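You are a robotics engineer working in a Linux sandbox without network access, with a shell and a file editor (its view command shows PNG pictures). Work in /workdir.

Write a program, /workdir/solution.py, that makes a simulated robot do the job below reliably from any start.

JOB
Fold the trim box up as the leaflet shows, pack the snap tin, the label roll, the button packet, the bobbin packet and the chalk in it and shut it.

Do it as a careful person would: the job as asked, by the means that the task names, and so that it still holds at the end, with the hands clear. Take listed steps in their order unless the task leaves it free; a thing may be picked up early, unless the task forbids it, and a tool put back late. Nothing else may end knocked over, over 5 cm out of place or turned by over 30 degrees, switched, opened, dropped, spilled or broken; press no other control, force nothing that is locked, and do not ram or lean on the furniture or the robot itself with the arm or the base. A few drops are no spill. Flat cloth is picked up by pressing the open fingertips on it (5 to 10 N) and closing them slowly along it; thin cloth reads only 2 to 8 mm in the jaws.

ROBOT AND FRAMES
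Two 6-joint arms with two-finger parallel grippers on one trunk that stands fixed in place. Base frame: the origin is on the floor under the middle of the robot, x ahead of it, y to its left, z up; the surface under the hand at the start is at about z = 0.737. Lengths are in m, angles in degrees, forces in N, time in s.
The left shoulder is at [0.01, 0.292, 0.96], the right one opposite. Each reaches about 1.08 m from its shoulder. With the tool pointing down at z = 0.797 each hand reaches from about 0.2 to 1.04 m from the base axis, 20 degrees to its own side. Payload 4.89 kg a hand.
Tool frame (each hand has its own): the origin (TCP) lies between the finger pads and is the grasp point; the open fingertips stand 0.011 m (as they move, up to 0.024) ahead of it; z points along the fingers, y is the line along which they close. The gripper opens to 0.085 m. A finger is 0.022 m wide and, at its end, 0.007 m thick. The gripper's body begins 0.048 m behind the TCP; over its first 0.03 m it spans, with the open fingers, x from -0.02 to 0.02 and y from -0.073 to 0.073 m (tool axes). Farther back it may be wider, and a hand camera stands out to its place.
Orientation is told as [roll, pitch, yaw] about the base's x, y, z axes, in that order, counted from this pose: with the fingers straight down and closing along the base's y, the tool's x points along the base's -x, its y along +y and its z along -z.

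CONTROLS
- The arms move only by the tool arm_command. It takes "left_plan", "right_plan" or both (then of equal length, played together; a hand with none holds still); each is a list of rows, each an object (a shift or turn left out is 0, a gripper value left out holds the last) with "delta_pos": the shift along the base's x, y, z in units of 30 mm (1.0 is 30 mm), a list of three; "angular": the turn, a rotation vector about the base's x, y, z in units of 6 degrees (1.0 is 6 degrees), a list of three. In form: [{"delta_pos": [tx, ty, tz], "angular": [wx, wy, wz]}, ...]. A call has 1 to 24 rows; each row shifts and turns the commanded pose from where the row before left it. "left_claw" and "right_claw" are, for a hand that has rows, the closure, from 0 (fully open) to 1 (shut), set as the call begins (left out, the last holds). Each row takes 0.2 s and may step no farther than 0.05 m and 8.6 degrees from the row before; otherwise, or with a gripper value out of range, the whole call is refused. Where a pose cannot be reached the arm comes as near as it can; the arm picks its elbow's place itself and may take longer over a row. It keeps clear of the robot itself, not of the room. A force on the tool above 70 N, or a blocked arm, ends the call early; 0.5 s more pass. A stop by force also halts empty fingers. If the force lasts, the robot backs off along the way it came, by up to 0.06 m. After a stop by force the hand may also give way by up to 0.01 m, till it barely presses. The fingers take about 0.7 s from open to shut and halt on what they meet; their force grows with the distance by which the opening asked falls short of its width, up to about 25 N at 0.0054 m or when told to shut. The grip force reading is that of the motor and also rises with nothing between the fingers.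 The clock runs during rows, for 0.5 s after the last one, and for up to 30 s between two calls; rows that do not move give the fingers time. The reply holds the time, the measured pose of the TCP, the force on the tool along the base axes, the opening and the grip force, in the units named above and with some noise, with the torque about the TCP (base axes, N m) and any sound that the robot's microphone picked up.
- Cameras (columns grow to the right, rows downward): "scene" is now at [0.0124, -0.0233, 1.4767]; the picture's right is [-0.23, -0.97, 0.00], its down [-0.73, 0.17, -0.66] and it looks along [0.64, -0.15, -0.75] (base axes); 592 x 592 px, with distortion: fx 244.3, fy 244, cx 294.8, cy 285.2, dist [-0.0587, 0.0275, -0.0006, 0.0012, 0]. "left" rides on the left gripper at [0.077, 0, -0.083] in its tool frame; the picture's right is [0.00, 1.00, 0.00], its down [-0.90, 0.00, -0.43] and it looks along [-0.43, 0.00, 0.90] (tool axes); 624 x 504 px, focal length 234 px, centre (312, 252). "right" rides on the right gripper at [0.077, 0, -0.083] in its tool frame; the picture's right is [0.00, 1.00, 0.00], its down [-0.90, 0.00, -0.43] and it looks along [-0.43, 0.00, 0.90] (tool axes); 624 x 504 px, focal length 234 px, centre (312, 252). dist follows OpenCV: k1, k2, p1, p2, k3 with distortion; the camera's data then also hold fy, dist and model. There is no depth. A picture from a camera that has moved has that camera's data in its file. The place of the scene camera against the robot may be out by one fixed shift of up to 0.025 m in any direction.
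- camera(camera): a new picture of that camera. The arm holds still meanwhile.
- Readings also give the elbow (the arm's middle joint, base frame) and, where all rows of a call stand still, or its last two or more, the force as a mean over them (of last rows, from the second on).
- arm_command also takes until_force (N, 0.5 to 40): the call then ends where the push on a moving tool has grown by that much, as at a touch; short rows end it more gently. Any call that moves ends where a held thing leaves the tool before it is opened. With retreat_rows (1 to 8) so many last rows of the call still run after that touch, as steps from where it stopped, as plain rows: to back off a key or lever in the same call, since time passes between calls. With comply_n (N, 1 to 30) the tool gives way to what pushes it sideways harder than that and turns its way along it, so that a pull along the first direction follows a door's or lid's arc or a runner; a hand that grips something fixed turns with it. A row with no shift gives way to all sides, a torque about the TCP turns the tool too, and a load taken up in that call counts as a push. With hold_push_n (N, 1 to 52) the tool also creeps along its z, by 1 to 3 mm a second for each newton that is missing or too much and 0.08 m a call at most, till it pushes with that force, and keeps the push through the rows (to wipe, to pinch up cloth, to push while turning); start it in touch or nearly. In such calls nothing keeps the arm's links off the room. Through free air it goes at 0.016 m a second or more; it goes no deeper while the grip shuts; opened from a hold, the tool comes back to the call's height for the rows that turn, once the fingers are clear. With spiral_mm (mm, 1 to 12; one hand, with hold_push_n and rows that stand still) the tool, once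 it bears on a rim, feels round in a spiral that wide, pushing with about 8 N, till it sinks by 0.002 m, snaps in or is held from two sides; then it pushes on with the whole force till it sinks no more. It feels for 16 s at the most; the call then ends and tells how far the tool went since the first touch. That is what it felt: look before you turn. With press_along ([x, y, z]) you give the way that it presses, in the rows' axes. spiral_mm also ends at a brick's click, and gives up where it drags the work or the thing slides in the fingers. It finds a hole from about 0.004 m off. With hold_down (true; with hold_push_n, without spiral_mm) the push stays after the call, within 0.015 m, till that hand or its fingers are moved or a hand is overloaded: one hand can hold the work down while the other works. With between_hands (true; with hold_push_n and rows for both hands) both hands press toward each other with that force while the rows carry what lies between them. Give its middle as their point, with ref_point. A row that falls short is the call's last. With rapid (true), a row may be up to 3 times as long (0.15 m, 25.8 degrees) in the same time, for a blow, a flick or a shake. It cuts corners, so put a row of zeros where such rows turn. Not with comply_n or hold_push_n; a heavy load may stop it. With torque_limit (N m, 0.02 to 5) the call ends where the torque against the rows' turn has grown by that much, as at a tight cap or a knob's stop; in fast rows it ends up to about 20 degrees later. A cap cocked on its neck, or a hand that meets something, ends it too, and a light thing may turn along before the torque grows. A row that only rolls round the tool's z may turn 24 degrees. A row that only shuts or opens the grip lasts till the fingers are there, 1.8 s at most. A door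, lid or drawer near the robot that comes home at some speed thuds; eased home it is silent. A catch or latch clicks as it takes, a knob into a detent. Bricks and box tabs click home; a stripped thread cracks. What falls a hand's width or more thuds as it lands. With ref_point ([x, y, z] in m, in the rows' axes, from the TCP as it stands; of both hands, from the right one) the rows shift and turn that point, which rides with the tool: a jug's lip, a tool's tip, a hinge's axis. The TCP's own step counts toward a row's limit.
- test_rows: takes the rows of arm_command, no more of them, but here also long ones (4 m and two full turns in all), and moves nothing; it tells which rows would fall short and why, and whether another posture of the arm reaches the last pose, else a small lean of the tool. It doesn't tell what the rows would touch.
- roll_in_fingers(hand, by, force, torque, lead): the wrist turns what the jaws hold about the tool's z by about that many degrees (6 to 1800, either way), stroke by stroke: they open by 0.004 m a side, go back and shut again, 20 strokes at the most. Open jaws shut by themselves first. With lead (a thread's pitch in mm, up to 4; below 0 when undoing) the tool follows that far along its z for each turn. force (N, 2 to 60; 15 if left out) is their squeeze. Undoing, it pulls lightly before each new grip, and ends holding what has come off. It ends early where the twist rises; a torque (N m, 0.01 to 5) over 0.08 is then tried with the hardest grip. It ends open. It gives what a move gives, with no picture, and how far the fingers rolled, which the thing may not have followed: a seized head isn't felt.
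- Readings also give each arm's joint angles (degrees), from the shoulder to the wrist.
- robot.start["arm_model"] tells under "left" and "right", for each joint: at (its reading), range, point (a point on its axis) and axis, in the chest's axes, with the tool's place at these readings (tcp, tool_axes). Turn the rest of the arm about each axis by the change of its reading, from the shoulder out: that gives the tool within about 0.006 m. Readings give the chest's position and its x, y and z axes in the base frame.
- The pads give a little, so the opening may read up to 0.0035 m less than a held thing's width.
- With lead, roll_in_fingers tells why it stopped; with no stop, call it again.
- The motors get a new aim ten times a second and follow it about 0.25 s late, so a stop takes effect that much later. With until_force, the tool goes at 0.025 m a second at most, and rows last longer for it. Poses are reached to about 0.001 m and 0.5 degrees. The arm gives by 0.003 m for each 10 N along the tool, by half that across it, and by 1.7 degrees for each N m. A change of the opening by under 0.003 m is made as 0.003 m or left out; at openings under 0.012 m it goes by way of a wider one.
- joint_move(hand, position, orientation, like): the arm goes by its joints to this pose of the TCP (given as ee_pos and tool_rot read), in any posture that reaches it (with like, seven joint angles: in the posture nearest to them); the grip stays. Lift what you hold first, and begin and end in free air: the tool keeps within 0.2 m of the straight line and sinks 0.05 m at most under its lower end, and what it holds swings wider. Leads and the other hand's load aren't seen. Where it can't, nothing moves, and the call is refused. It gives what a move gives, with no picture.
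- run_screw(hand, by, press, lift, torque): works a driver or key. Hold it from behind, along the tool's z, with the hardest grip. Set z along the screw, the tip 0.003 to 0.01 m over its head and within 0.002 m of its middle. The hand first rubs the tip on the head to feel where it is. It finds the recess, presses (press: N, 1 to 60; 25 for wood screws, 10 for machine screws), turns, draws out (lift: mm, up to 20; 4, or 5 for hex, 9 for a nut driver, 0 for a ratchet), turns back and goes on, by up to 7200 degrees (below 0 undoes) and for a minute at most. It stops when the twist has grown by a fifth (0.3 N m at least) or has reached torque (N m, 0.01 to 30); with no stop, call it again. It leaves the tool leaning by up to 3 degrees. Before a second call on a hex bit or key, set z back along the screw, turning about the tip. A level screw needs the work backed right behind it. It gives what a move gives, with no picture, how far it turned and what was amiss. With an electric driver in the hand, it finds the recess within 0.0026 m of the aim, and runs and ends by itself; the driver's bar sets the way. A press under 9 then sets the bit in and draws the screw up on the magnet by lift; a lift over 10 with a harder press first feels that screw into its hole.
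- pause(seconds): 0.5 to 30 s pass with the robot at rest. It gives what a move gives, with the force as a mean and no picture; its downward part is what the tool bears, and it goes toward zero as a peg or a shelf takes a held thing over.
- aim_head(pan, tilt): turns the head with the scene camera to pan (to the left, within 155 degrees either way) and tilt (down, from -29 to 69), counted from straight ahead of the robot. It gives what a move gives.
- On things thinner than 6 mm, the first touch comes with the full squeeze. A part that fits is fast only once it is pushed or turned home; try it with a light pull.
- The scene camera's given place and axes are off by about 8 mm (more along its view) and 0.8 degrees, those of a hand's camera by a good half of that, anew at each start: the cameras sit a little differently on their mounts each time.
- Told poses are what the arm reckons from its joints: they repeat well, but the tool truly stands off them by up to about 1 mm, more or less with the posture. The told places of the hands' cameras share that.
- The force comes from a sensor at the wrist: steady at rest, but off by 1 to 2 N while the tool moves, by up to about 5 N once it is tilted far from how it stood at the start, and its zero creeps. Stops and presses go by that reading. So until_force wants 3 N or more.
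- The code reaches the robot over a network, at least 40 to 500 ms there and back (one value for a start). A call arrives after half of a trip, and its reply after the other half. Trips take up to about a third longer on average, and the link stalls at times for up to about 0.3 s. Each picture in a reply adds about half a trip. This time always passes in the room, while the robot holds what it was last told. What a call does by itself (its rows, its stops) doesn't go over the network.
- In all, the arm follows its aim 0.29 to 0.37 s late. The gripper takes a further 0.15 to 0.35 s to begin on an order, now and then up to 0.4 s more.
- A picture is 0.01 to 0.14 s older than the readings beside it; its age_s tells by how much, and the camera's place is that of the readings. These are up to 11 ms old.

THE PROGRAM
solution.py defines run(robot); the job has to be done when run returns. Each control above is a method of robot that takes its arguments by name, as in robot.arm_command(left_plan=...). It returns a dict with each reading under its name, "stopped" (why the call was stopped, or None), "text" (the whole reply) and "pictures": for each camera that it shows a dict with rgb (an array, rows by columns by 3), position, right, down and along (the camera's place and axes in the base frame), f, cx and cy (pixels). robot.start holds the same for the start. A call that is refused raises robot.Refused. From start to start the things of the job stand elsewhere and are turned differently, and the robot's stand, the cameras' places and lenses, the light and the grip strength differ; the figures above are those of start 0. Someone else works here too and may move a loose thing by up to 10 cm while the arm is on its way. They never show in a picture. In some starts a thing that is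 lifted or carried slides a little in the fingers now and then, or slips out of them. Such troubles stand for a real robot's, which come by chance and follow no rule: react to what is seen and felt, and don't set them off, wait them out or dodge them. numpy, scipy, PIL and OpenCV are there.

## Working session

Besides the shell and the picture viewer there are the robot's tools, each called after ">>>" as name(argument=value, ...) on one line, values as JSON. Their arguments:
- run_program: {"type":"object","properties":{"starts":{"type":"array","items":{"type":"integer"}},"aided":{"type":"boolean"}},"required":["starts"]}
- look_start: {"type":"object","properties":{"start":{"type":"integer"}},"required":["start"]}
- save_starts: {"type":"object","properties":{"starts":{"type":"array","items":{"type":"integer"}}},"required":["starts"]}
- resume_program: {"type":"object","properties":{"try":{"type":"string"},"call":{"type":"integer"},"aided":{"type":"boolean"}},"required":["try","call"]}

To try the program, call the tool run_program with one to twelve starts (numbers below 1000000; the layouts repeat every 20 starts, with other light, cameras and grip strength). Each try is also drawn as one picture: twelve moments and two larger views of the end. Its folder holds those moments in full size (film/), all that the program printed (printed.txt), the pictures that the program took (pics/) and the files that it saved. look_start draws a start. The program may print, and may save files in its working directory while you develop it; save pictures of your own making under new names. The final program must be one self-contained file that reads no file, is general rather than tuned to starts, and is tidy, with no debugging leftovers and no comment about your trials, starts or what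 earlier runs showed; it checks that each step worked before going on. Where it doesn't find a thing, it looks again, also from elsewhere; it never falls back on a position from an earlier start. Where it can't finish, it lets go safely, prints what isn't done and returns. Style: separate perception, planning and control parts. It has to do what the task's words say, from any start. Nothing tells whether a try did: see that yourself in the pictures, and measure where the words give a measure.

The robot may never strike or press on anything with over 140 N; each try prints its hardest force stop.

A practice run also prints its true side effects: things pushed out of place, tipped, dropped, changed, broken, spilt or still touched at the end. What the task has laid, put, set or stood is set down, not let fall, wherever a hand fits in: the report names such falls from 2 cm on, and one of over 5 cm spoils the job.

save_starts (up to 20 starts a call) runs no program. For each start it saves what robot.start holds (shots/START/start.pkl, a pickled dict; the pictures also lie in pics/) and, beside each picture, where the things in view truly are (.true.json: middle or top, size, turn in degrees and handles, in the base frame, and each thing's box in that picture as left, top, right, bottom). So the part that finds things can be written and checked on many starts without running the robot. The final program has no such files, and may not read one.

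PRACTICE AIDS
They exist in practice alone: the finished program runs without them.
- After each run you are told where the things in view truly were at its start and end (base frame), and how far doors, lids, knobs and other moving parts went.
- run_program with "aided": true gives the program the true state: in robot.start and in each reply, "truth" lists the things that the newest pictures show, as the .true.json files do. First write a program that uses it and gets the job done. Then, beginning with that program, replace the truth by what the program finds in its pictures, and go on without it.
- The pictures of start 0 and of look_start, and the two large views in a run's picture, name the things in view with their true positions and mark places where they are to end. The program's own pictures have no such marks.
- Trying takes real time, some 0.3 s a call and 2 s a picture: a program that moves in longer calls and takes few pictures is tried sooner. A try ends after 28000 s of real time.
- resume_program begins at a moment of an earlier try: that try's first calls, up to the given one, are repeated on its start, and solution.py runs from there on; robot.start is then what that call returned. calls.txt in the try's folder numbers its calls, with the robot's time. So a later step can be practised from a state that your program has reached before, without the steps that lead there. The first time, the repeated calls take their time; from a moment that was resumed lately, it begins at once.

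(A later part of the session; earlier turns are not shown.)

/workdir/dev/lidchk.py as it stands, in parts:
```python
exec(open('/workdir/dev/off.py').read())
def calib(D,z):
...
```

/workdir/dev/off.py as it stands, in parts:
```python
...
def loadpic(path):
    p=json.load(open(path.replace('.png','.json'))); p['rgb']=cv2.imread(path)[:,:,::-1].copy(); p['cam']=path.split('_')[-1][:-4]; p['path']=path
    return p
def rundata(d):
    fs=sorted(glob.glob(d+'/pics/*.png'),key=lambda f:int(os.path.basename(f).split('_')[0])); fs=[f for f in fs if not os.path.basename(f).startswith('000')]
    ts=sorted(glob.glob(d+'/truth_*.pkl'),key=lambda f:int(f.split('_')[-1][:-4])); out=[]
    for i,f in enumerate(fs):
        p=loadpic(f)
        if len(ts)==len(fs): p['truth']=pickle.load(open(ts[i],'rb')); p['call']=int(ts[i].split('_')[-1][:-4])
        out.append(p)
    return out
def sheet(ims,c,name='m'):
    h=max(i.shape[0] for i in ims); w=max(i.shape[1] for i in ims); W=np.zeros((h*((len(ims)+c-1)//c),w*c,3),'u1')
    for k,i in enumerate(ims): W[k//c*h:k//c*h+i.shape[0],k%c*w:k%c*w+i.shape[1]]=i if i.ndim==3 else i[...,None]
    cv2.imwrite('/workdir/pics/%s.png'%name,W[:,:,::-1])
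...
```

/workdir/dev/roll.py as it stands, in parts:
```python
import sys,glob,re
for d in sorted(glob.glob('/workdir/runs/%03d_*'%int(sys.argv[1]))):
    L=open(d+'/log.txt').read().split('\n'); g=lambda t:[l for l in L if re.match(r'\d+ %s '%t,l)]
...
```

>>> run_program(starts=[210,211,212,213,214,215,216,217,218,219])

```text
start 210: the program ran to its end; ended at 844 s after 481 calls; force stops 0; side effects: none; picture: runs/064_start210/film.png
truly, at the start (base frame, m): trim box middle [0.623, 0.198, 0.732], turned 174.0 degrees; snap tin middle [0.839, -0.234, 0.74], turned -1.0 degrees; trim box inside top [0.623, 0.196, 0.734], turned 174.0 degrees; label roll middle [0.611, 0.542, 0.741], turned 78.0 degrees; button packet middle [0.762, -0.264, 0.741], turned -56.0 degrees; bobbin packet middle [0.526, -0.207, 0.741], turned 146.0 degrees; chalk middle [0.489, 0.429, 0.739], turned -63.0 degrees; trim box left front ear middle [0.749, 0.298, 0.732], turned to -0.0 degrees (shut 90.0, open 0.0); trim box inner wall middle [0.639, 0.362, 0.732], turned to 0.0 degrees (shut 90.0, open 0.0); trim box wall top middle [0.637, 0.335, 0.732], turned to -0.0 degrees (shut 90.0, open 0.0); trim box front wall middle [0.634, 0.308, 0.732], turned to -0.0 degrees (shut 90.0, open 0.0); trim box lid flap middle [0.592, -0.118, 0.732], turned to 0.0 degrees (shut 90.0, open 0.0); trim box left side middle [0.738, 0.186, 0.732], turned to 0.0 degrees (shut 90.0, open 0.0); trim box right front ear middle [0.519, 0.321, 0.732], turned to -0.0 degrees (shut 90.0, open 0.0); trim box left lid wing middle [0.706, -0.031, 0.732], turned to 0.0 degrees (shut 90.0, open 0.0); trim box lid middle [0.602, -0.017, 0.732], turned to 0.0 degrees (shut 90.0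, open 0.0)
truly, at the end (base frame, m): trim box lid middle [0.631, 0.073, 0.779], turned to 93.0 degrees (shut 90.0, open 0.0); trim box right lid wing middle [0.545, 0.07, 0.761], turned to 93.4 degrees (shut 90.0, open 0.0); trim box right back ear middle [0.573, -0.008, 0.757], turned to 89.4 degrees (shut 90.0, open 0.0); trim box right side middle [0.539, 0.073, 0.756], turned to 89.3 degrees (shut 90.0, open 0.0); trim box back wall middle [0.637, -0.007, 0.756], turned to 87.6 degrees (shut 90.0, open 0.0); trim box wall top middle [0.624, 0.164, 0.78], turned to 90.5 degrees (shut 90.0, open 0.0); trim box right front ear middle [0.561, 0.158, 0.757], turned to 89.6 degrees (shut 90.0, open 0.0); trim box lid flap middle [0.624, 0.155, 0.759], turned to 86.7 degrees (shut 90.0, open 0.0); trim box inner wall middle [0.624, 0.16, 0.757], turned to 88.6 degrees (shut 90.0, open 0.0); trim box front wall middle [0.623, 0.167, 0.756], turned to 89.4 degrees (shut 90.0, open 0.0); trim box left side middle [0.722, 0.088, 0.756], turned to 89.3 degrees (shut 90.0, open 0.0); leaflet middle [0.983, 0.101, 0.863], turned -77.0 degrees
truly, parts that move: trim box left front ear turns from 90 (shut) to 0 (open) degrees: -0 at the start, -50.9 to 148.1 on the way, 89.6 at the end; trim box inner wall turns from 90 (shut) to 0 (open) degrees: 0 at the start, -1.1 to 108.6 on the way, 88.6 at the end; trim box wall top turns from 90 (shut) to 0 (open) degrees: -0 at the start, -0.1 to 99 on the way, 90.5 at the end; trim box front wall turns from 90 (shut) to 0 (open) degrees: -0 at the start, -0 to 90.7 on the way, 89.4 at the end; trim box lid flap turns from 90 (shut) to 0 (open) degrees: 0 at the start, 0 to 116 on the way, 86.7 at the end; trim box left side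 turns from 90 (shut) to 0 (open) degrees: 0 at the start, 0 to 152.4 on the way, 89.3 at the end; trim box right front ear turns from 90 (shut) to 0 (open) degrees: -0 at the start, -57.4 to 150.8 on the way, 89.6 at the end; trim box left lid wing turns from 90 (shut) to 0 (open) degrees: 0 at the start, 0 to 155.3 on the way, 92.6 at the end
The box is folded, packed and shut.

start 211: the program ran to its end; ended at 832 s after 450 calls; force stops 0; side effects: none; picture: runs/064_start211/film.png
truly, at the start (base frame, m): trim box middle [0.683, 0.035, 0.743], turned 22.0 degrees; snap tin middle [0.593, -0.337, 0.751], turned -8.0 degrees; trim box inside top [0.682, 0.036, 0.745], turned 22.0 degrees; label roll middle [0.874, 0.347, 0.752], turned 80.0 degrees; button packet middle [0.619, -0.246, 0.752], turned 90.0 degrees; bobbin packet middle [0.748, -0.279, 0.752], turned -180.0 degrees; chalk middle [0.655, 0.402, 0.75], turned 120.0 degrees; trim box inner wall middle [0.745, -0.118, 0.743], turned to 0.0 degrees (shut 90.0, open 0.0); trim box wall top middle [0.735, -0.093, 0.743], turned to -0.0 degrees (shut 90.0, open 0.0); trim box left front ear middle [0.618, -0.113, 0.743], turned to -0.0 degrees (shut 90.0, open 0.0); trim box left lid wing middle [0.501, 0.198, 0.743], turned to 0.0 degrees (shut 90.0, open 0.0); trim box front wall middle [0.725, -0.068, 0.743], turned to -0.0 degrees (shut 90.0, open 0.0); trim box lid middle [0.6, 0.235, 0.743], turned to 0.0 degrees (shut 90.0, open 0.0); trim box left back ear middle [0.534, 0.093, 0.743], turned to 0.0 degrees (shut 90.0, open 0.0); trim box lid flap middle [0.562, 0.328, 0.743], turned to 0.0 degrees (shut 90.0, open 0.0); trim box back wall middle [0.64, 0.137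, 0.743], turned to -0.0 degrees (shut 90.0, open 0.0)
truly, at the end (base frame, m): trim box lid middle [0.632, 0.079, 0.79], turned to 93.0 degrees (shut 90.0, open 0.0); trim box left lid wing middle [0.546, 0.075, 0.771], turned to 93.4 degrees (shut 90.0, open 0.0); trim box left side middle [0.54, 0.071, 0.768], turned to 89.4 degrees (shut 90.0, open 0.0); trim box back wall middle [0.631, 0.16, 0.768], turned to 88.2 degrees (shut 90.0, open 0.0); trim box wall top middle [0.633, -0.011, 0.791], turned to 91.4 degrees (shut 90.0, open 0.0); trim box inner wall middle [0.633, -0.007, 0.768], turned to 87.7 degrees (shut 90.0, open 0.0); trim box front wall middle [0.633, -0.014, 0.768], turned to 89.4 degrees (shut 90.0, open 0.0); trim box right side middle [0.724, 0.074, 0.768], turned to 89.4 degrees (shut 90.0, open 0.0); leaflet middle [0.966, 0.056, 0.875], turned -88.0 degrees
truly, parts that move: trim box inner wall turns from 90 (shut) to 0 (open) degrees: 0 at the start, -1.1 to 108.9 on the way, 87.7 at the end; trim box wall top turns from 90 (shut) to 0 (open) degrees: -0 at the start, -0.1 to 98.9 on the way, 91.4 at the end; trim box left front ear turns from 90 (shut) to 0 (open) degrees: -0 at the start, -50.2 to 148.8 on the way, 89.6 at the end; trim box left lid wing turns from 90 (shut) to 0 (open) degrees: 0 at the start, 0 to 156.6 on the way, 93.4 at the end; trim box front wall turns from 90 (shut) to 0 (open) degrees: -0 at the start, -0 to 90.7 on the way, 89.4 at the end; trim box lid turns from 90 (shut) to 0 (open) degrees: 0 at the start, -0.1 to 93 on the way, 93 at the end; trim box left back ear turns from 90 (shut) to 0 (open) degrees: 0 at the start, -50.1 to 156.3 on the way, 89.4 at the end; trim box lid flap turns from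 90 (shut) to 0 (open) degrees: 0 at the start, 0 to 116.3 on the way, 86.8 at the end
Trying again: the snap tin is not in the fingers.
The box is folded, packed and shut.

start 212: the program ran to its end; ended at 807 s after 468 calls; force stops 0; side effects: none; picture: runs/064_start212/film.png
truly, at the start (base frame, m): trim box middle [0.657, -0.057, 0.74], turned -28.0 degrees; snap tin middle [0.537, -0.398, 0.748], turned -145.0 degrees; trim box inside top [0.658, -0.055, 0.741], turned -28.0 degrees; label roll middle [0.472, 0.045, 0.748], turned 157.0 degrees; button packet middle [0.666, -0.461, 0.748], turned -142.0 degrees; bobbin packet middle [0.819, -0.268, 0.749], turned -144.0 degrees; chalk middle [0.925, 0.231, 0.747], turned -104.0 degrees; trim box inner wall middle [0.58, -0.203, 0.74], turned to 0.0 degrees (shut 90.0, open 0.0); trim box left back ear middle [0.606, 0.095, 0.74], turned to 0.0 degrees (shut 90.0, open 0.0); trim box wall top middle [0.592, -0.179, 0.74], turned to -0.0 degrees (shut 90.0, open 0.0); trim box left side middle [0.555, -0.003, 0.74], turned to 0.0 degrees (shut 90.0, open 0.0); trim box front wall middle [0.605, -0.155, 0.74], turned to -0.0 degrees (shut 90.0, open 0.0); trim box left lid wing middle [0.666, 0.187, 0.74], turned to 0.0 degrees (shut 90.0, open 0.0); trim box right front ear middle [0.707, -0.21, 0.74], turned to -0.0 degrees (shut 90.0, open 0.0); trim box back wall middle [0.709, 0.041, 0.74], turned to -0.0 degrees (shut 90.0, open 0.0); trim box left front ear middle [0.502, -0.102, 0.74], turned to -0.0 degrees (shut 90.0, open 0.0)
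truly, at the end (base frame, m): trim box lid middle [0.629, 0.007, 0.787], turned to 93.0 degrees (shut 90.0, open 0.0); trim box left lid wing middle [0.543, 0.005, 0.769], turned to 93.3 degrees (shut 90.0, open 0.0); trim box left back ear middle [0.565, 0.084, 0.764], turned to 89.4 degrees (shut 90.0, open 0.0); trim box left side middle [0.537, 0.001, 0.764], turned to 89.3 degrees (shut 90.0, open 0.0); trim box back wall middle [0.63, 0.087, 0.764], turned to 87.5 degrees (shut 90.0, open 0.0); trim box wall top middle [0.627, -0.084, 0.788], turned to 91.0 degrees (shut 90.0, open 0.0); trim box lid flap middle [0.627, -0.076, 0.767], turned to 86.7 degrees (shut 90.0, open 0.0); trim box inner wall middle [0.627, -0.08, 0.764], turned to 88.2 degrees (shut 90.0, open 0.0); trim box front wall middle [0.627, -0.087, 0.764], turned to 89.4 degrees (shut 90.0, open 0.0); trim box right side middle [0.72, -0.001, 0.764], turned to 90.1 degrees (shut 90.0, open 0.0); leaflet middle [0.976, -0.146, 0.871], turned -86.0 degrees
truly, parts that move: trim box inner wall turns from 90 (shut) to 0 (open) degrees: 0 at the start, -1.1 to 109.5 on the way, 88.2 at the end; trim box left back ear turns from 90 (shut) to 0 (open) degrees: 0 at the start, -47.7 to 154.9 on the way, 89.4 at the end; trim box wall top turns from 90 (shut) to 0 (open) degrees: -0 at the start, -0.1 to 99 on the way, 91 at the end; trim box left side turns from 90 (shut) to 0 (open) degrees: 0 at the start, 0 to 151.5 on the way, 89.3 at the end; trim box front wall turns from 90 (shut) to 0 (open) degrees: -0 at the start, -0 to 90.6 on the way, 89.4 at the end; trim box left lid wing turns from 90 (shut) to 0 (open) degrees: 0 at the start, 0 to 156.4 on the way, 93.3 at the end; trim box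 right front ear turns from 90 (shut) to 0 (open) degrees: -0 at the start, -36.6 to 147.9 on the way, 89.6 at the end; trim box back wall turns from 90 (shut) to 0 (open) degrees: -0 at the start, -0.1 to 90.6 on the way, 87.5 at the end
The box is folded, packed and shut.

start 213: the program ran to its end; ended at 849 s after 440 calls; force stops 0; side effects: none; picture: runs/064_start213/film.png
truly, at the start (base frame, m): trim box middle [0.837, 0.065, 0.734], turned 180.0 degrees; snap tin middle [0.715, -0.384, 0.742], turned 55.0 degrees; trim box inside top [0.837, 0.063, 0.735], turned 180.0 degrees; label roll middle [0.783, 0.359, 0.742], turned -140.0 degrees; button packet middle [0.844, -0.384, 0.742], turned -141.0 degrees; bobbin packet middle [0.622, -0.471, 0.743], turned 2.0 degrees; chalk middle [0.671, 0.259, 0.741], turned 54.0 degrees; trim box right lid wing middle [0.731, -0.155, 0.734], turned to 0.0 degrees (shut 90.0, open 0.0); trim box right back ear middle [0.721, -0.045, 0.734], turned to 0.0 degrees (shut 90.0, open 0.0); trim box lid flap middle [0.836, -0.253, 0.734], turned to 0.0 degrees (shut 90.0, open 0.0); trim box right front ear middle [0.722, 0.177, 0.734], turned to -0.0 degrees (shut 90.0, open 0.0); trim box right side middle [0.721, 0.065, 0.734], turned to 0.0 degrees (shut 90.0, open 0.0); trim box lid middle [0.837, -0.152, 0.734], turned to 0.0 degrees (shut 90.0, open 0.0); trim box back wall middle [0.837, -0.046, 0.734], turned to -0.0 degrees (shut 90.0, open 0.0); trim box front wall middle [0.837, 0.175, 0.734], turned to -0.0 degrees (shut 90.0, open 0.0); trim box wall top middle [0.837, 0.203, 0.734], turned to -0.0 degrees (shut 90.0, open 0.0)
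truly, at the end (base frame, m): trim box lid middle [0.725, 0.022, 0.781], turned to 92.2 degrees (shut 90.0, open 0.0); trim box right lid wing middle [0.639, 0.017, 0.763], turned to 93.6 degrees (shut 90.0, open 0.0); trim box right back ear middle [0.667, -0.061, 0.758], turned to 89.4 degrees (shut 90.0, open 0.0); trim box right side middle [0.633, 0.02, 0.758], turned to 89.2 degrees (shut 90.0, open 0.0); trim box back wall middle [0.732, -0.059, 0.758], turned to 88.2 degrees (shut 90.0, open 0.0); trim box wall top middle [0.717, 0.111, 0.782], turned to 90.5 degrees (shut 90.0, open 0.0); trim box lid flap middle [0.718, 0.103, 0.761], turned to 87.6 degrees (shut 90.0, open 0.0); trim box right front ear middle [0.655, 0.106, 0.758], turned to 89.6 degrees (shut 90.0, open 0.0); trim box inner wall middle [0.717, 0.107, 0.758], turned to 88.6 degrees (shut 90.0, open 0.0); trim box front wall middle [0.717, 0.115, 0.758], turned to 89.4 degrees (shut 90.0, open 0.0); trim box left side middle [0.816, 0.036, 0.758], turned to 89.2 degrees (shut 90.0, open 0.0); leaflet middle [1.086, -0.068, 0.865], turned -94.0 degrees
truly, parts that move: trim box right lid wing turns from 90 (shut) to 0 (open) degrees: 0 at the start, 0 to 157 on the way, 93.6 at the end; trim box right back ear turns from 90 (shut) to 0 (open) degrees: 0 at the start, -51.1 to 156.5 on the way, 89.4 at the end; trim box lid flap turns from 90 (shut) to 0 (open) degrees: 0 at the start, 0 to 117.8 on the way, 87.6 at the end; trim box right front ear turns from 90 (shut) to 0 (open) degrees: -0 at the start, -51.1 to 148.7 on the way, 89.6 at the end; trim box right side turns from 90 (shut) to 0 (open) degrees: 0 at the start, 0 to 152.4 on the way, 89.2 at the end; trim box lid turns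 from 90 (shut) to 0 (open) degrees: 0 at the start, -0.4 to 92.2 on the way, 92.2 at the end; trim box back wall turns from 90 (shut) to 0 (open) degrees: -0 at the start, -0.1 to 90.6 on the way, 88.2 at the end; trim box front wall turns from 90 (shut) to 0 (open) degrees: -0 at the start, -0 to 90.7 on the way, 89.4 at the end
The box is folded, packed and shut.

start 214: the program ran to its end; ended at 799 s after 447 calls; force stops 0; side effects: none; picture: runs/064_start214/film.png
truly, at the start (base frame, m): trim box middle [0.738, -0.031, 0.736], turned -24.0 degrees; snap tin middle [0.747, -0.355, 0.744], turned -154.0 degrees; trim box inside top [0.739, -0.03, 0.737], turned -24.0 degrees; label roll middle [0.936, 0.417, 0.744], turned 92.0 degrees; button packet middle [0.638, -0.314, 0.744], turned 51.0 degrees; bobbin packet middle [0.843, -0.399, 0.745], turned 136.0 degrees; chalk middle [0.686, 0.352, 0.743], turned -169.0 degrees; trim box inner wall middle [0.671, -0.182, 0.736], turned to 0.0 degrees (shut 90.0, open 0.0); trim box wall top middle [0.682, -0.158, 0.736], turned to -0.0 degrees (shut 90.0, open 0.0); trim box left lid wing middle [0.731, 0.212, 0.736], turned to 0.0 degrees (shut 90.0, open 0.0); trim box front wall middle [0.693, -0.133, 0.736], turned to -0.0 degrees (shut 90.0, open 0.0); trim box left front ear middle [0.587, -0.087, 0.736], turned to -0.0 degrees (shut 90.0, open 0.0); trim box left back ear middle [0.678, 0.116, 0.736], turned to 0.0 degrees (shut 90.0, open 0.0); trim box lid middle [0.826, 0.166, 0.736], turned to 0.0 degrees (shut 90.0, open 0.0); trim box right front ear middle [0.798, -0.181, 0.736], turned to -0.0 degrees (shut 90.0, open 0.0); trim box lid flap middle [0.867,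 0.259, 0.736], turned to 0.0 degrees (shut 90.0, open 0.0)
truly, at the end (base frame, m): trim box lid middle [0.76, 0.005, 0.783], turned to 92.5 degrees (shut 90.0, open 0.0); trim box left lid wing middle [0.674, 0.003, 0.764], turned to 93.1 degrees (shut 90.0, open 0.0); trim box left back ear middle [0.697, 0.083, 0.76], turned to 89.5 degrees (shut 90.0, open 0.0); trim box left side middle [0.669, 0.0, 0.76], turned to 89.3 degrees (shut 90.0, open 0.0); trim box back wall middle [0.761, 0.086, 0.76], turned to 88.3 degrees (shut 90.0, open 0.0); trim box wall top middle [0.759, -0.085, 0.784], turned to 90.7 degrees (shut 90.0, open 0.0); trim box lid flap middle [0.759, -0.077, 0.762], turned to 87.4 degrees (shut 90.0, open 0.0); trim box inner wall middle [0.759, -0.081, 0.76], turned to 88.5 degrees (shut 90.0, open 0.0); trim box front wall middle [0.759, -0.088, 0.76], turned to 89.4 degrees (shut 90.0, open 0.0); trim box right side middle [0.852, -0.003, 0.76], turned to 89.3 degrees (shut 90.0, open 0.0); leaflet middle [1.078, 0.021, 0.867], turned -94.0 degrees
truly, parts that move: trim box inner wall turns from 90 (shut) to 0 (open) degrees: 0 at the start, -1 to 108.5 on the way, 88.5 at the end; trim box wall top turns from 90 (shut) to 0 (open) degrees: -0 at the start, -0.1 to 98.8 on the way, 90.7 at the end; trim box left lid wing turns from 90 (shut) to 0 (open) degrees: 0 at the start, 0 to 156.2 on the way, 93.1 at the end; trim box front wall turns from 90 (shut) to 0 (open) degrees: -0 at the start, -0 to 90.8 on the way, 89.4 at the end; trim box left front ear turns from 90 (shut) to 0 (open) degrees: -0 at the start, -52.6 to 149.9 on the way, 89.6 at the end; trim box left back ear turns from 90 (shut) to 0 (open) degrees: 0 at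 the start, -52.6 to 157.8 on the way, 89.5 at the end; trim box lid turns from 90 (shut) to 0 (open) degrees: 0 at the start, 0 to 92.5 on the way, 92.5 at the end; trim box right front ear turns from 90 (shut) to 0 (open) degrees: -0 at the start, -34.3 to 147.5 on the way, 89.6 at the end
The box is folded, packed and shut.

start 215: the program ran to its end; ended at 902 s after 475 calls; force stops 0; side effects: none; picture: runs/064_start215/film.png
truly, at the start (base frame, m): trim box middle [0.746, 0.106, 0.744], turned 172.0 degrees; snap tin middle [1.056, -0.324, 0.752], turned -14.0 degrees; trim box inside top [0.746, 0.104, 0.746], turned 172.0 degrees; label roll middle [0.702, 0.375, 0.753], turned 109.0 degrees; button packet middle [0.89, -0.279, 0.753], turned 1.0 degrees; bobbin packet middle [0.971, -0.13, 0.753], turned -168.0 degrees; chalk middle [0.967, 0.018, 0.751], turned -156.0 degrees; trim box lid flap middle [0.701, -0.208, 0.744], turned to 0.0 degrees (shut 90.0, open 0.0); trim box right front ear middle [0.647, 0.234, 0.744], turned to -0.0 degrees (shut 90.0, open 0.0); trim box inner wall middle [0.769, 0.27, 0.744], turned to 0.0 degrees (shut 90.0, open 0.0); trim box wall top middle [0.765, 0.243, 0.744], turned to -0.0 degrees (shut 90.0, open 0.0); trim box front wall middle [0.761, 0.216, 0.744], turned to -0.0 degrees (shut 90.0, open 0.0); trim box lid middle [0.715, -0.108, 0.744], turned to 0.0 degrees (shut 90.0, open 0.0); trim box left lid wing middle [0.82, -0.126, 0.744], turned to 0.0 degrees (shut 90.0, open 0.0); trim box right lid wing middle [0.61, -0.096, 0.744], turned to 0.0 degrees (shut 90.0, open 0.0); trim box right side middle [0.631, 0.122, 0.744], turned to 0.0 degrees (shut 90.0, open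 0.0)
truly, at the end (base frame, m): trim box lid middle [0.749, -0.002, 0.791], turned to 93.3 degrees (shut 90.0, open 0.0); trim box right lid wing middle [0.664, 0.006, 0.773], turned to 93.4 degrees (shut 90.0, open 0.0); trim box right back ear middle [0.68, -0.075, 0.769], turned to 89.4 degrees (shut 90.0, open 0.0); trim box right side middle [0.658, 0.01, 0.769], turned to 89.3 degrees (shut 90.0, open 0.0); trim box back wall middle [0.745, -0.083, 0.769], turned to 87.4 degrees (shut 90.0, open 0.0); trim box wall top middle [0.755, 0.088, 0.792], turned to 90.8 degrees (shut 90.0, open 0.0); trim box right front ear middle [0.692, 0.092, 0.769], turned to 89.6 degrees (shut 90.0, open 0.0); trim box lid flap middle [0.754, 0.08, 0.771], turned to 86.3 degrees (shut 90.0, open 0.0); trim box inner wall middle [0.754, 0.084, 0.769], turned to 88.4 degrees (shut 90.0, open 0.0); trim box front wall middle [0.755, 0.092, 0.769], turned to 89.4 degrees (shut 90.0, open 0.0); trim box left side middle [0.841, 0.0, 0.769], turned to 89.3 degrees (shut 90.0, open 0.0)
truly, parts that move: trim box lid flap turns from 90 (shut) to 0 (open) degrees: 0 at the start, 0 to 114 on the way, 86.3 at the end; trim box right front ear turns from 90 (shut) to 0 (open) degrees: -0 at the start, -45.8 to 147.9 on the way, 89.6 at the end; trim box inner wall turns from 90 (shut) to 0 (open) degrees: 0 at the start, -1 to 108.7 on the way, 88.4 at the end; trim box wall top turns from 90 (shut) to 0 (open) degrees: -0 at the start, -0.2 to 98.9 on the way, 90.8 at the end; trim box front wall turns from 90 (shut) to 0 (open) degrees: -0 at the start, -0 to 90.7 on the way, 89.4 at the end; trim box lid turns from 90 (shut) to 0 (open) degrees: 0 at the start, -0.1 to 93.3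 on the way, 93.3 at the end; trim box left lid wing turns from 90 (shut) to 0 (open) degrees: 0 at the start, 0 to 157.6 on the way, 93.9 at the end; trim box right lid wing turns from 90 (shut) to 0 (open) degrees: 0 at the start, 0 to 156.8 on the way, 93.4 at the end
The box is folded, packed and shut.

start 216: the program ran to its end; ended at 888 s after 439 calls; force stops 0; side effects: none; picture: runs/064_start216/film.png
truly, at the start (base frame, m): trim box middle [0.692, 0.083, 0.736], turned -12.0 degrees; snap tin middle [0.67, -0.201, 0.744], turned -153.0 degrees; trim box inside top [0.692, 0.084, 0.738], turned -12.0 degrees; label roll middle [0.506, 0.303, 0.745], turned -43.0 degrees; button packet middle [0.65, -0.318, 0.745], turned 29.0 degrees; bobbin packet middle [0.907, -0.12, 0.745], turned -175.0 degrees; chalk middle [0.74, 0.498, 0.743], turned 128.0 degrees; trim box left lid wing middle [0.635, 0.319, 0.736], turned to 0.0 degrees (shut 90.0, open 0.0); trim box inner wall middle [0.657, -0.079, 0.736], turned to 0.0 degrees (shut 90.0, open 0.0); trim box left back ear middle [0.602, 0.215, 0.736], turned to 0.0 degrees (shut 90.0, open 0.0); trim box lid middle [0.737, 0.294, 0.736], turned to 0.0 degrees (shut 90.0, open 0.0); trim box lid flap middle [0.759, 0.393, 0.736], turned to 0.0 degrees (shut 90.0, open 0.0); trim box wall top middle [0.663, -0.052, 0.736], turned to -0.0 degrees (shut 90.0, open 0.0); trim box back wall middle [0.715, 0.191, 0.736], turned to -0.0 degrees (shut 90.0, open 0.0); trim box front wall middle [0.669, -0.026, 0.736], turned to -0.0 degrees (shut 90.0, open 0.0); trim box left front ear middle [0.555, -0.003, 0.736], turned to -0.0 degrees (shut 90.0, open 0.0)
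truly, at the end (base frame, m): trim box lid middle [0.677, 0.078, 0.783], turned to 92.9 degrees (shut 90.0, open 0.0); trim box left lid wing middle [0.592, 0.071, 0.765], turned to 93.6 degrees (shut 90.0, open 0.0); trim box left side middle [0.586, 0.067, 0.76], turned to 89.3 degrees (shut 90.0, open 0.0); trim box back wall middle [0.674, 0.158, 0.76], turned to 87.5 degrees (shut 90.0, open 0.0); trim box wall top middle [0.681, -0.013, 0.784], turned to 90.8 degrees (shut 90.0, open 0.0); trim box lid flap middle [0.681, -0.005, 0.763], turned to 86.7 degrees (shut 90.0, open 0.0); trim box inner wall middle [0.681, -0.009, 0.76], turned to 88.3 degrees (shut 90.0, open 0.0); trim box front wall middle [0.681, -0.016, 0.76], turned to 89.4 degrees (shut 90.0, open 0.0); trim box right side middle [0.769, 0.075, 0.76], turned to 89.6 degrees (shut 90.0, open 0.0); leaflet middle [1.015, 0.152, 0.867], turned -80.0 degrees
truly, parts that move: trim box left lid wing turns from 90 (shut) to 0 (open) degrees: 0 at the start, 0 to 156.9 on the way, 93.6 at the end; trim box inner wall turns from 90 (shut) to 0 (open) degrees: 0 at the start, -1 to 108.4 on the way, 88.3 at the end; trim box left back ear turns from 90 (shut) to 0 (open) degrees: 0 at the start, -52.2 to 156.3 on the way, 89.4 at the end; trim box lid turns from 90 (shut) to 0 (open) degrees: 0 at the start, -0.1 to 92.9 on the way, 92.9 at the end; trim box lid flap turns from 90 (shut) to 0 (open) degrees: 0 at the start, 0 to 115.8 on the way, 86.7 at the end; trim box wall top turns from 90 (shut) to 0 (open) degrees: -0 at the start, -0.1 to 98.8 on the way, 90.8 at the end; trim box back wall turns from 90 (shut) to 0 (open) degrees: -0 at the start, -0.1 to 90.6 on the way, 87.5 at the end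; trim box front wall turns from 90 (shut) to 0 (open) degrees: -0 at the start, -0 to 90.5 on the way, 89.4 at the end
The box is folded, packed and shut.

start 217: the program ran to its end; ended at 799 s after 453 calls; force stops 0; side effects: none; picture: runs/064_start217/film.png
truly, at the start (base frame, m): trim box middle [0.684, -0.089, 0.739], turned 7.0 degrees; snap tin middle [0.701, -0.352, 0.747], turned -147.0 degrees; trim box inside top [0.683, -0.088, 0.741], turned 7.0 degrees; label roll middle [0.585, 0.411, 0.748], turned 98.0 degrees; button packet middle [0.869, -0.429, 0.748], turned -47.0 degrees; bobbin packet middle [0.874, 0.029, 0.748], turned -93.0 degrees; chalk middle [0.707, 0.317, 0.746], turned 35.0 degrees; trim box lid flap middle [0.647, 0.226, 0.739], turned to 0.0 degrees (shut 90.0, open 0.0); trim box lid middle [0.659, 0.125, 0.739], turned to 0.0 degrees (shut 90.0, open 0.0); trim box left lid wing middle [0.553, 0.116, 0.739], turned to 0.0 degrees (shut 90.0, open 0.0); trim box right lid wing middle [0.763, 0.141, 0.739], turned to 0.0 degrees (shut 90.0, open 0.0); trim box left front ear middle [0.582, -0.214, 0.739], turned to -0.0 degrees (shut 90.0, open 0.0); trim box left side middle [0.569, -0.103, 0.739], turned to 0.0 degrees (shut 90.0, open 0.0); trim box back wall middle [0.671, 0.021, 0.739], turned to -0.0 degrees (shut 90.0, open 0.0); trim box left back ear middle [0.556, 0.007, 0.739], turned to 0.0 degrees (shut 90.0, open 0.0); trim box front wall middle [0.696, -0.2, 0.739], turned to -0.0 degrees (shut 90.0, open 0.0)
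truly, at the end (base frame, m): trim box lid middle [0.658, -0.093, 0.786], turned to 93.3 degrees (shut 90.0, open 0.0); trim box left lid wing middle [0.572, -0.09, 0.767], turned to 93.3 degrees (shut 90.0, open 0.0); trim box left side middle [0.566, -0.094, 0.763], turned to 89.9 degrees (shut 90.0, open 0.0); trim box back wall middle [0.663, -0.013, 0.763], turned to 87.5 degrees (shut 90.0, open 0.0); trim box wall top middle [0.652, -0.184, 0.787], turned to 90.7 degrees (shut 90.0, open 0.0); trim box lid flap middle [0.652, -0.175, 0.765], turned to 86.4 degrees (shut 90.0, open 0.0); trim box inner wall middle [0.652, -0.18, 0.764], turned to 88.5 degrees (shut 90.0, open 0.0); trim box front wall middle [0.651, -0.187, 0.763], turned to 89.4 degrees (shut 90.0, open 0.0); trim box right side middle [0.749, -0.106, 0.763], turned to 89.3 degrees (shut 90.0, open 0.0); leaflet middle [1.019, -0.121, 0.87], turned -92.0 degrees
truly, parts that move: trim box lid flap turns from 90 (shut) to 0 (open) degrees: 0 at the start, 0 to 114 on the way, 86.4 at the end; trim box lid turns from 90 (shut) to 0 (open) degrees: 0 at the start, 0 to 93.3 on the way, 93.3 at the end; trim box left lid wing turns from 90 (shut) to 0 (open) degrees: 0 at the start, 0 to 156.4 on the way, 93.3 at the end; trim box right lid wing turns from 90 (shut) to 0 (open) degrees: 0 at the start, 0 to 156 on the way, 93 at the end; trim box left front ear turns from 90 (shut) to 0 (open) degrees: -0 at the start, -54.9 to 148.2 on the way, 89.6 at the end; trim box left side turns from 90 (shut) to 0 (open) degrees: 0 at the start, 0 to 153.5 on the way, 89.9 at the end; trim box back wall turns from 90 (shut) to 0 (open) degrees: -0 at the start, -0.1 to 90.5 on the way, 87.5 at the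 end; trim box left back ear turns from 90 (shut) to 0 (open) degrees: 0 at the start, -54.8 to 155.6 on the way, 89.4 at the end
The box is folded, packed and shut.

start 218: the program ran to its end; ended at 803 s after 459 calls; force stops 0; side effects: none; picture: runs/064_start218/film.png
truly, at the start (base frame, m): trim box middle [0.705, -0.021, 0.75], turned 1.0 degrees; snap tin middle [0.634, -0.317, 0.758], turned 33.0 degrees; trim box inside top [0.705, -0.019, 0.752], turned 1.0 degrees; label roll middle [0.775, 0.403, 0.759], turned 134.0 degrees; button packet middle [0.916, -0.462, 0.759], turned -42.0 degrees; bobbin packet middle [0.688, -0.47, 0.759], turned 46.0 degrees; chalk middle [0.974, 0.286, 0.757], turned -142.0 degrees; trim box left back ear middle [0.587, 0.086, 0.75], turned to 0.0 degrees (shut 90.0, open 0.0); trim box left lid wing middle [0.594, 0.196, 0.75], turned to 0.0 degrees (shut 90.0, open 0.0); trim box back wall middle [0.702, 0.09, 0.75], turned to -0.0 degrees (shut 90.0, open 0.0); trim box lid middle [0.7, 0.195, 0.75], turned to 0.0 degrees (shut 90.0, open 0.0); trim box left side middle [0.59, -0.024, 0.75], turned to 0.0 degrees (shut 90.0, open 0.0); trim box left front ear middle [0.593, -0.136, 0.75], turned to -0.0 degrees (shut 90.0, open 0.0); trim box lid flap middle [0.697, 0.296, 0.75], turned to 0.0 degrees (shut 90.0, open 0.0); trim box inner wall middle [0.709, -0.186, 0.75], turned to 0.0 degrees (shut 90.0, open 0.0); trim box wall top middle [0.709, -0.159, 0.75], turned to -0.0 degrees (shut 90.0, open 0.0)
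truly, at the end (base frame, m): trim box lid middle [0.713, 0.005, 0.797], turned to 92.3 degrees (shut 90.0, open 0.0); trim box left lid wing middle [0.627, 0.009, 0.778], turned to 91.8 degrees (shut 90.0, open 0.0); trim box left side middle [0.621, 0.006, 0.774], turned to 89.3 degrees (shut 90.0, open 0.0); trim box back wall middle [0.72, 0.085, 0.774], turned to 88.5 degrees (shut 90.0, open 0.0); trim box wall top middle [0.706, -0.085, 0.798], turned to 90.8 degrees (shut 90.0, open 0.0); trim box lid flap middle [0.706, -0.077, 0.776], turned to 87.6 degrees (shut 90.0, open 0.0); trim box inner wall middle [0.706, -0.081, 0.774], turned to 88.4 degrees (shut 90.0, open 0.0); trim box front wall middle [0.705, -0.088, 0.774], turned to 89.4 degrees (shut 90.0, open 0.0); trim box right side middle [0.804, -0.009, 0.774], turned to 89.3 degrees (shut 90.0, open 0.0); leaflet middle [1.062, -0.001, 0.881], turned -94.0 degrees
truly, parts that move: trim box left back ear turns from 90 (shut) to 0 (open) degrees: 0 at the start, -55.4 to 156.4 on the way, 89.5 at the end; trim box left lid wing turns from 90 (shut) to 0 (open) degrees: 0 at the start, 0 to 154 on the way, 91.8 at the end; trim box back wall turns from 90 (shut) to 0 (open) degrees: -0 at the start, -0.1 to 90.6 on the way, 88.5 at the end; trim box lid turns from 90 (shut) to 0 (open) degrees: 0 at the start, 0 to 92.3 on the way, 92.3 at the end; trim box left side turns from 90 (shut) to 0 (open) degrees: 0 at the start, 0 to 153.6 on the way, 89.3 at the end; trim box left front ear turns from 90 (shut) to 0 (open) degrees: -0 at the start, -55.4 to 149.6 on the way, 89.6 at the end; trim box lid flap turns from 90 (shut) to 0 (open) degrees: 0 at the start, 0 to 117.4 on the way, 87.6 at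 the end; trim box inner wall turns from 90 (shut) to 0 (open) degrees: 0 at the start, -1 to 107.9 on the way, 88.4 at the end
The box is folded, packed and shut.

start 219: the program ran to its end; ended at 786 s after 451 calls; force stops 0; side effects: none; picture: runs/064_start219/film.png
truly, at the start (base frame, m): trim box middle [0.625, -0.13, 0.742], turned -2.0 degrees; snap tin middle [0.608, -0.37, 0.75], turned 141.0 degrees; trim box inside top [0.625, -0.128, 0.743], turned -2.0 degrees; label roll middle [0.634, 0.273, 0.75], turned 129.0 degrees; button packet middle [0.475, -0.363, 0.75], turned -119.0 degrees; bobbin packet middle [0.776, -0.394, 0.751], turned 1.0 degrees; chalk middle [0.928, 0.217, 0.749], turned -156.0 degrees; trim box inner wall middle [0.62, -0.295, 0.742], turned to 0.0 degrees (shut 90.0, open 0.0); trim box left front ear middle [0.506, -0.239, 0.742], turned to -0.0 degrees (shut 90.0, open 0.0); trim box wall top middle [0.621, -0.268, 0.742], turned to -0.0 degrees (shut 90.0, open 0.0); trim box front wall middle [0.622, -0.241, 0.742], turned to -0.0 degrees (shut 90.0, open 0.0); trim box left lid wing middle [0.527, 0.093, 0.742], turned to 0.0 degrees (shut 90.0, open 0.0); trim box lid middle [0.632, 0.086, 0.742], turned to 0.0 degrees (shut 90.0, open 0.0); trim box lid flap middle [0.635, 0.187, 0.742], turned to 0.0 degrees (shut 90.0, open 0.0); trim box left side middle [0.51, -0.126, 0.742], turned to 0.0 degrees (shut 90.0, open 0.0); trim box right front ear middle [0.737, -0.246, 0.742], turned to -0.0 degrees (shut 90.0, open 0.0)
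truly, at the end (base frame, m): trim box lid middle [0.592, -0.092, 0.789], turned to 92.9 degrees (shut 90.0, open 0.0); trim box left lid wing middle [0.506, -0.088, 0.77], turned to 92.6 degrees (shut 90.0, open 0.0); trim box left back ear middle [0.533, -0.01, 0.766], turned to 89.4 degrees (shut 90.0, open 0.0); trim box left side middle [0.5, -0.091, 0.766], turned to 89.3 degrees (shut 90.0, open 0.0); trim box back wall middle [0.598, -0.011, 0.766], turned to 87.9 degrees (shut 90.0, open 0.0); trim box wall top middle [0.584, -0.182, 0.79], turned to 90.9 degrees (shut 90.0, open 0.0); trim box lid flap middle [0.585, -0.174, 0.768], turned to 86.9 degrees (shut 90.0, open 0.0); trim box inner wall middle [0.585, -0.178, 0.766], turned to 88.3 degrees (shut 90.0, open 0.0); trim box front wall middle [0.584, -0.185, 0.766], turned to 89.4 degrees (shut 90.0, open 0.0); trim box right side middle [0.683, -0.106, 0.766], turned to 89.3 degrees (shut 90.0, open 0.0); leaflet middle [0.907, -0.156, 0.873], turned -96.0 degrees
truly, parts that move: trim box inner wall turns from 90 (shut) to 0 (open) degrees: 0 at the start, -1.1 to 108.6 on the way, 88.3 at the end; trim box left front ear turns from 90 (shut) to 0 (open) degrees: -0 at the start, -47.2 to 148.6 on the way, 89.6 at the end; trim box wall top turns from 90 (shut) to 0 (open) degrees: -0 at the start, -0.1 to 98.9 on the way, 90.9 at the end; trim box front wall turns from 90 (shut) to 0 (open) degrees: -0 at the start, -0 to 90.6 on the way, 89.4 at the end; trim box left lid wing turns from 90 (shut) to 0 (open) degrees: 0 at the start, 0 to 155.4 on the way, 92.6 at the end; trim box lid turns from 90 (shut) to 0 (open) degrees: 0 at the start, -0.1 to 92.9 on the way, 92.9 at the end; trim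 box lid flap turns from 90 (shut) to 0 (open) degrees: 0 at the start, 0 to 114.3 on the way, 86.9 at the end; trim box left side turns from 90 (shut) to 0 (open) degrees: 0 at the start, 0 to 151.3 on the way, 89.3 at the end
The box is folded, packed and shut.
```

```bash
cd /workdir && cat > dev/ends.py <<'E'
exec(open('/workdir/dev/off.py').read())
ims=[]
for d in sorted(glob.glob('/workdir/runs/%03d_*'%int(sys.argv[1]))):
    fs=sorted(glob.glob(d+'/pics/*.png'),key=lambda f:int(os.path.basename(f).split('_')[0]))
    k=max(i for i,f in enumerate(fs) if 'scene' in f)
    a=cv2.resize(loadpic(fs[k+3])['rgb'][50:330,150:480],(198,168),interpolation=cv2.INTER_AREA); b=cv2.resize(loadpic(fs[-3])['rgb'][150:374,183:447],(198,168),interpolation=cv2.INTER_AREA)
    cv2.putText(a,d.split('start')[-1],(2,12),0,.45,(255,255,0),1); ims+=[a,b]
sheet(ims,8)
E
python3 dev/ends.py 64; ls pics | head -30
```

```text
blank.png
grip.png
leaf.png
m.png
rect.png
sheet0.png
sheet1.png
top.png
```

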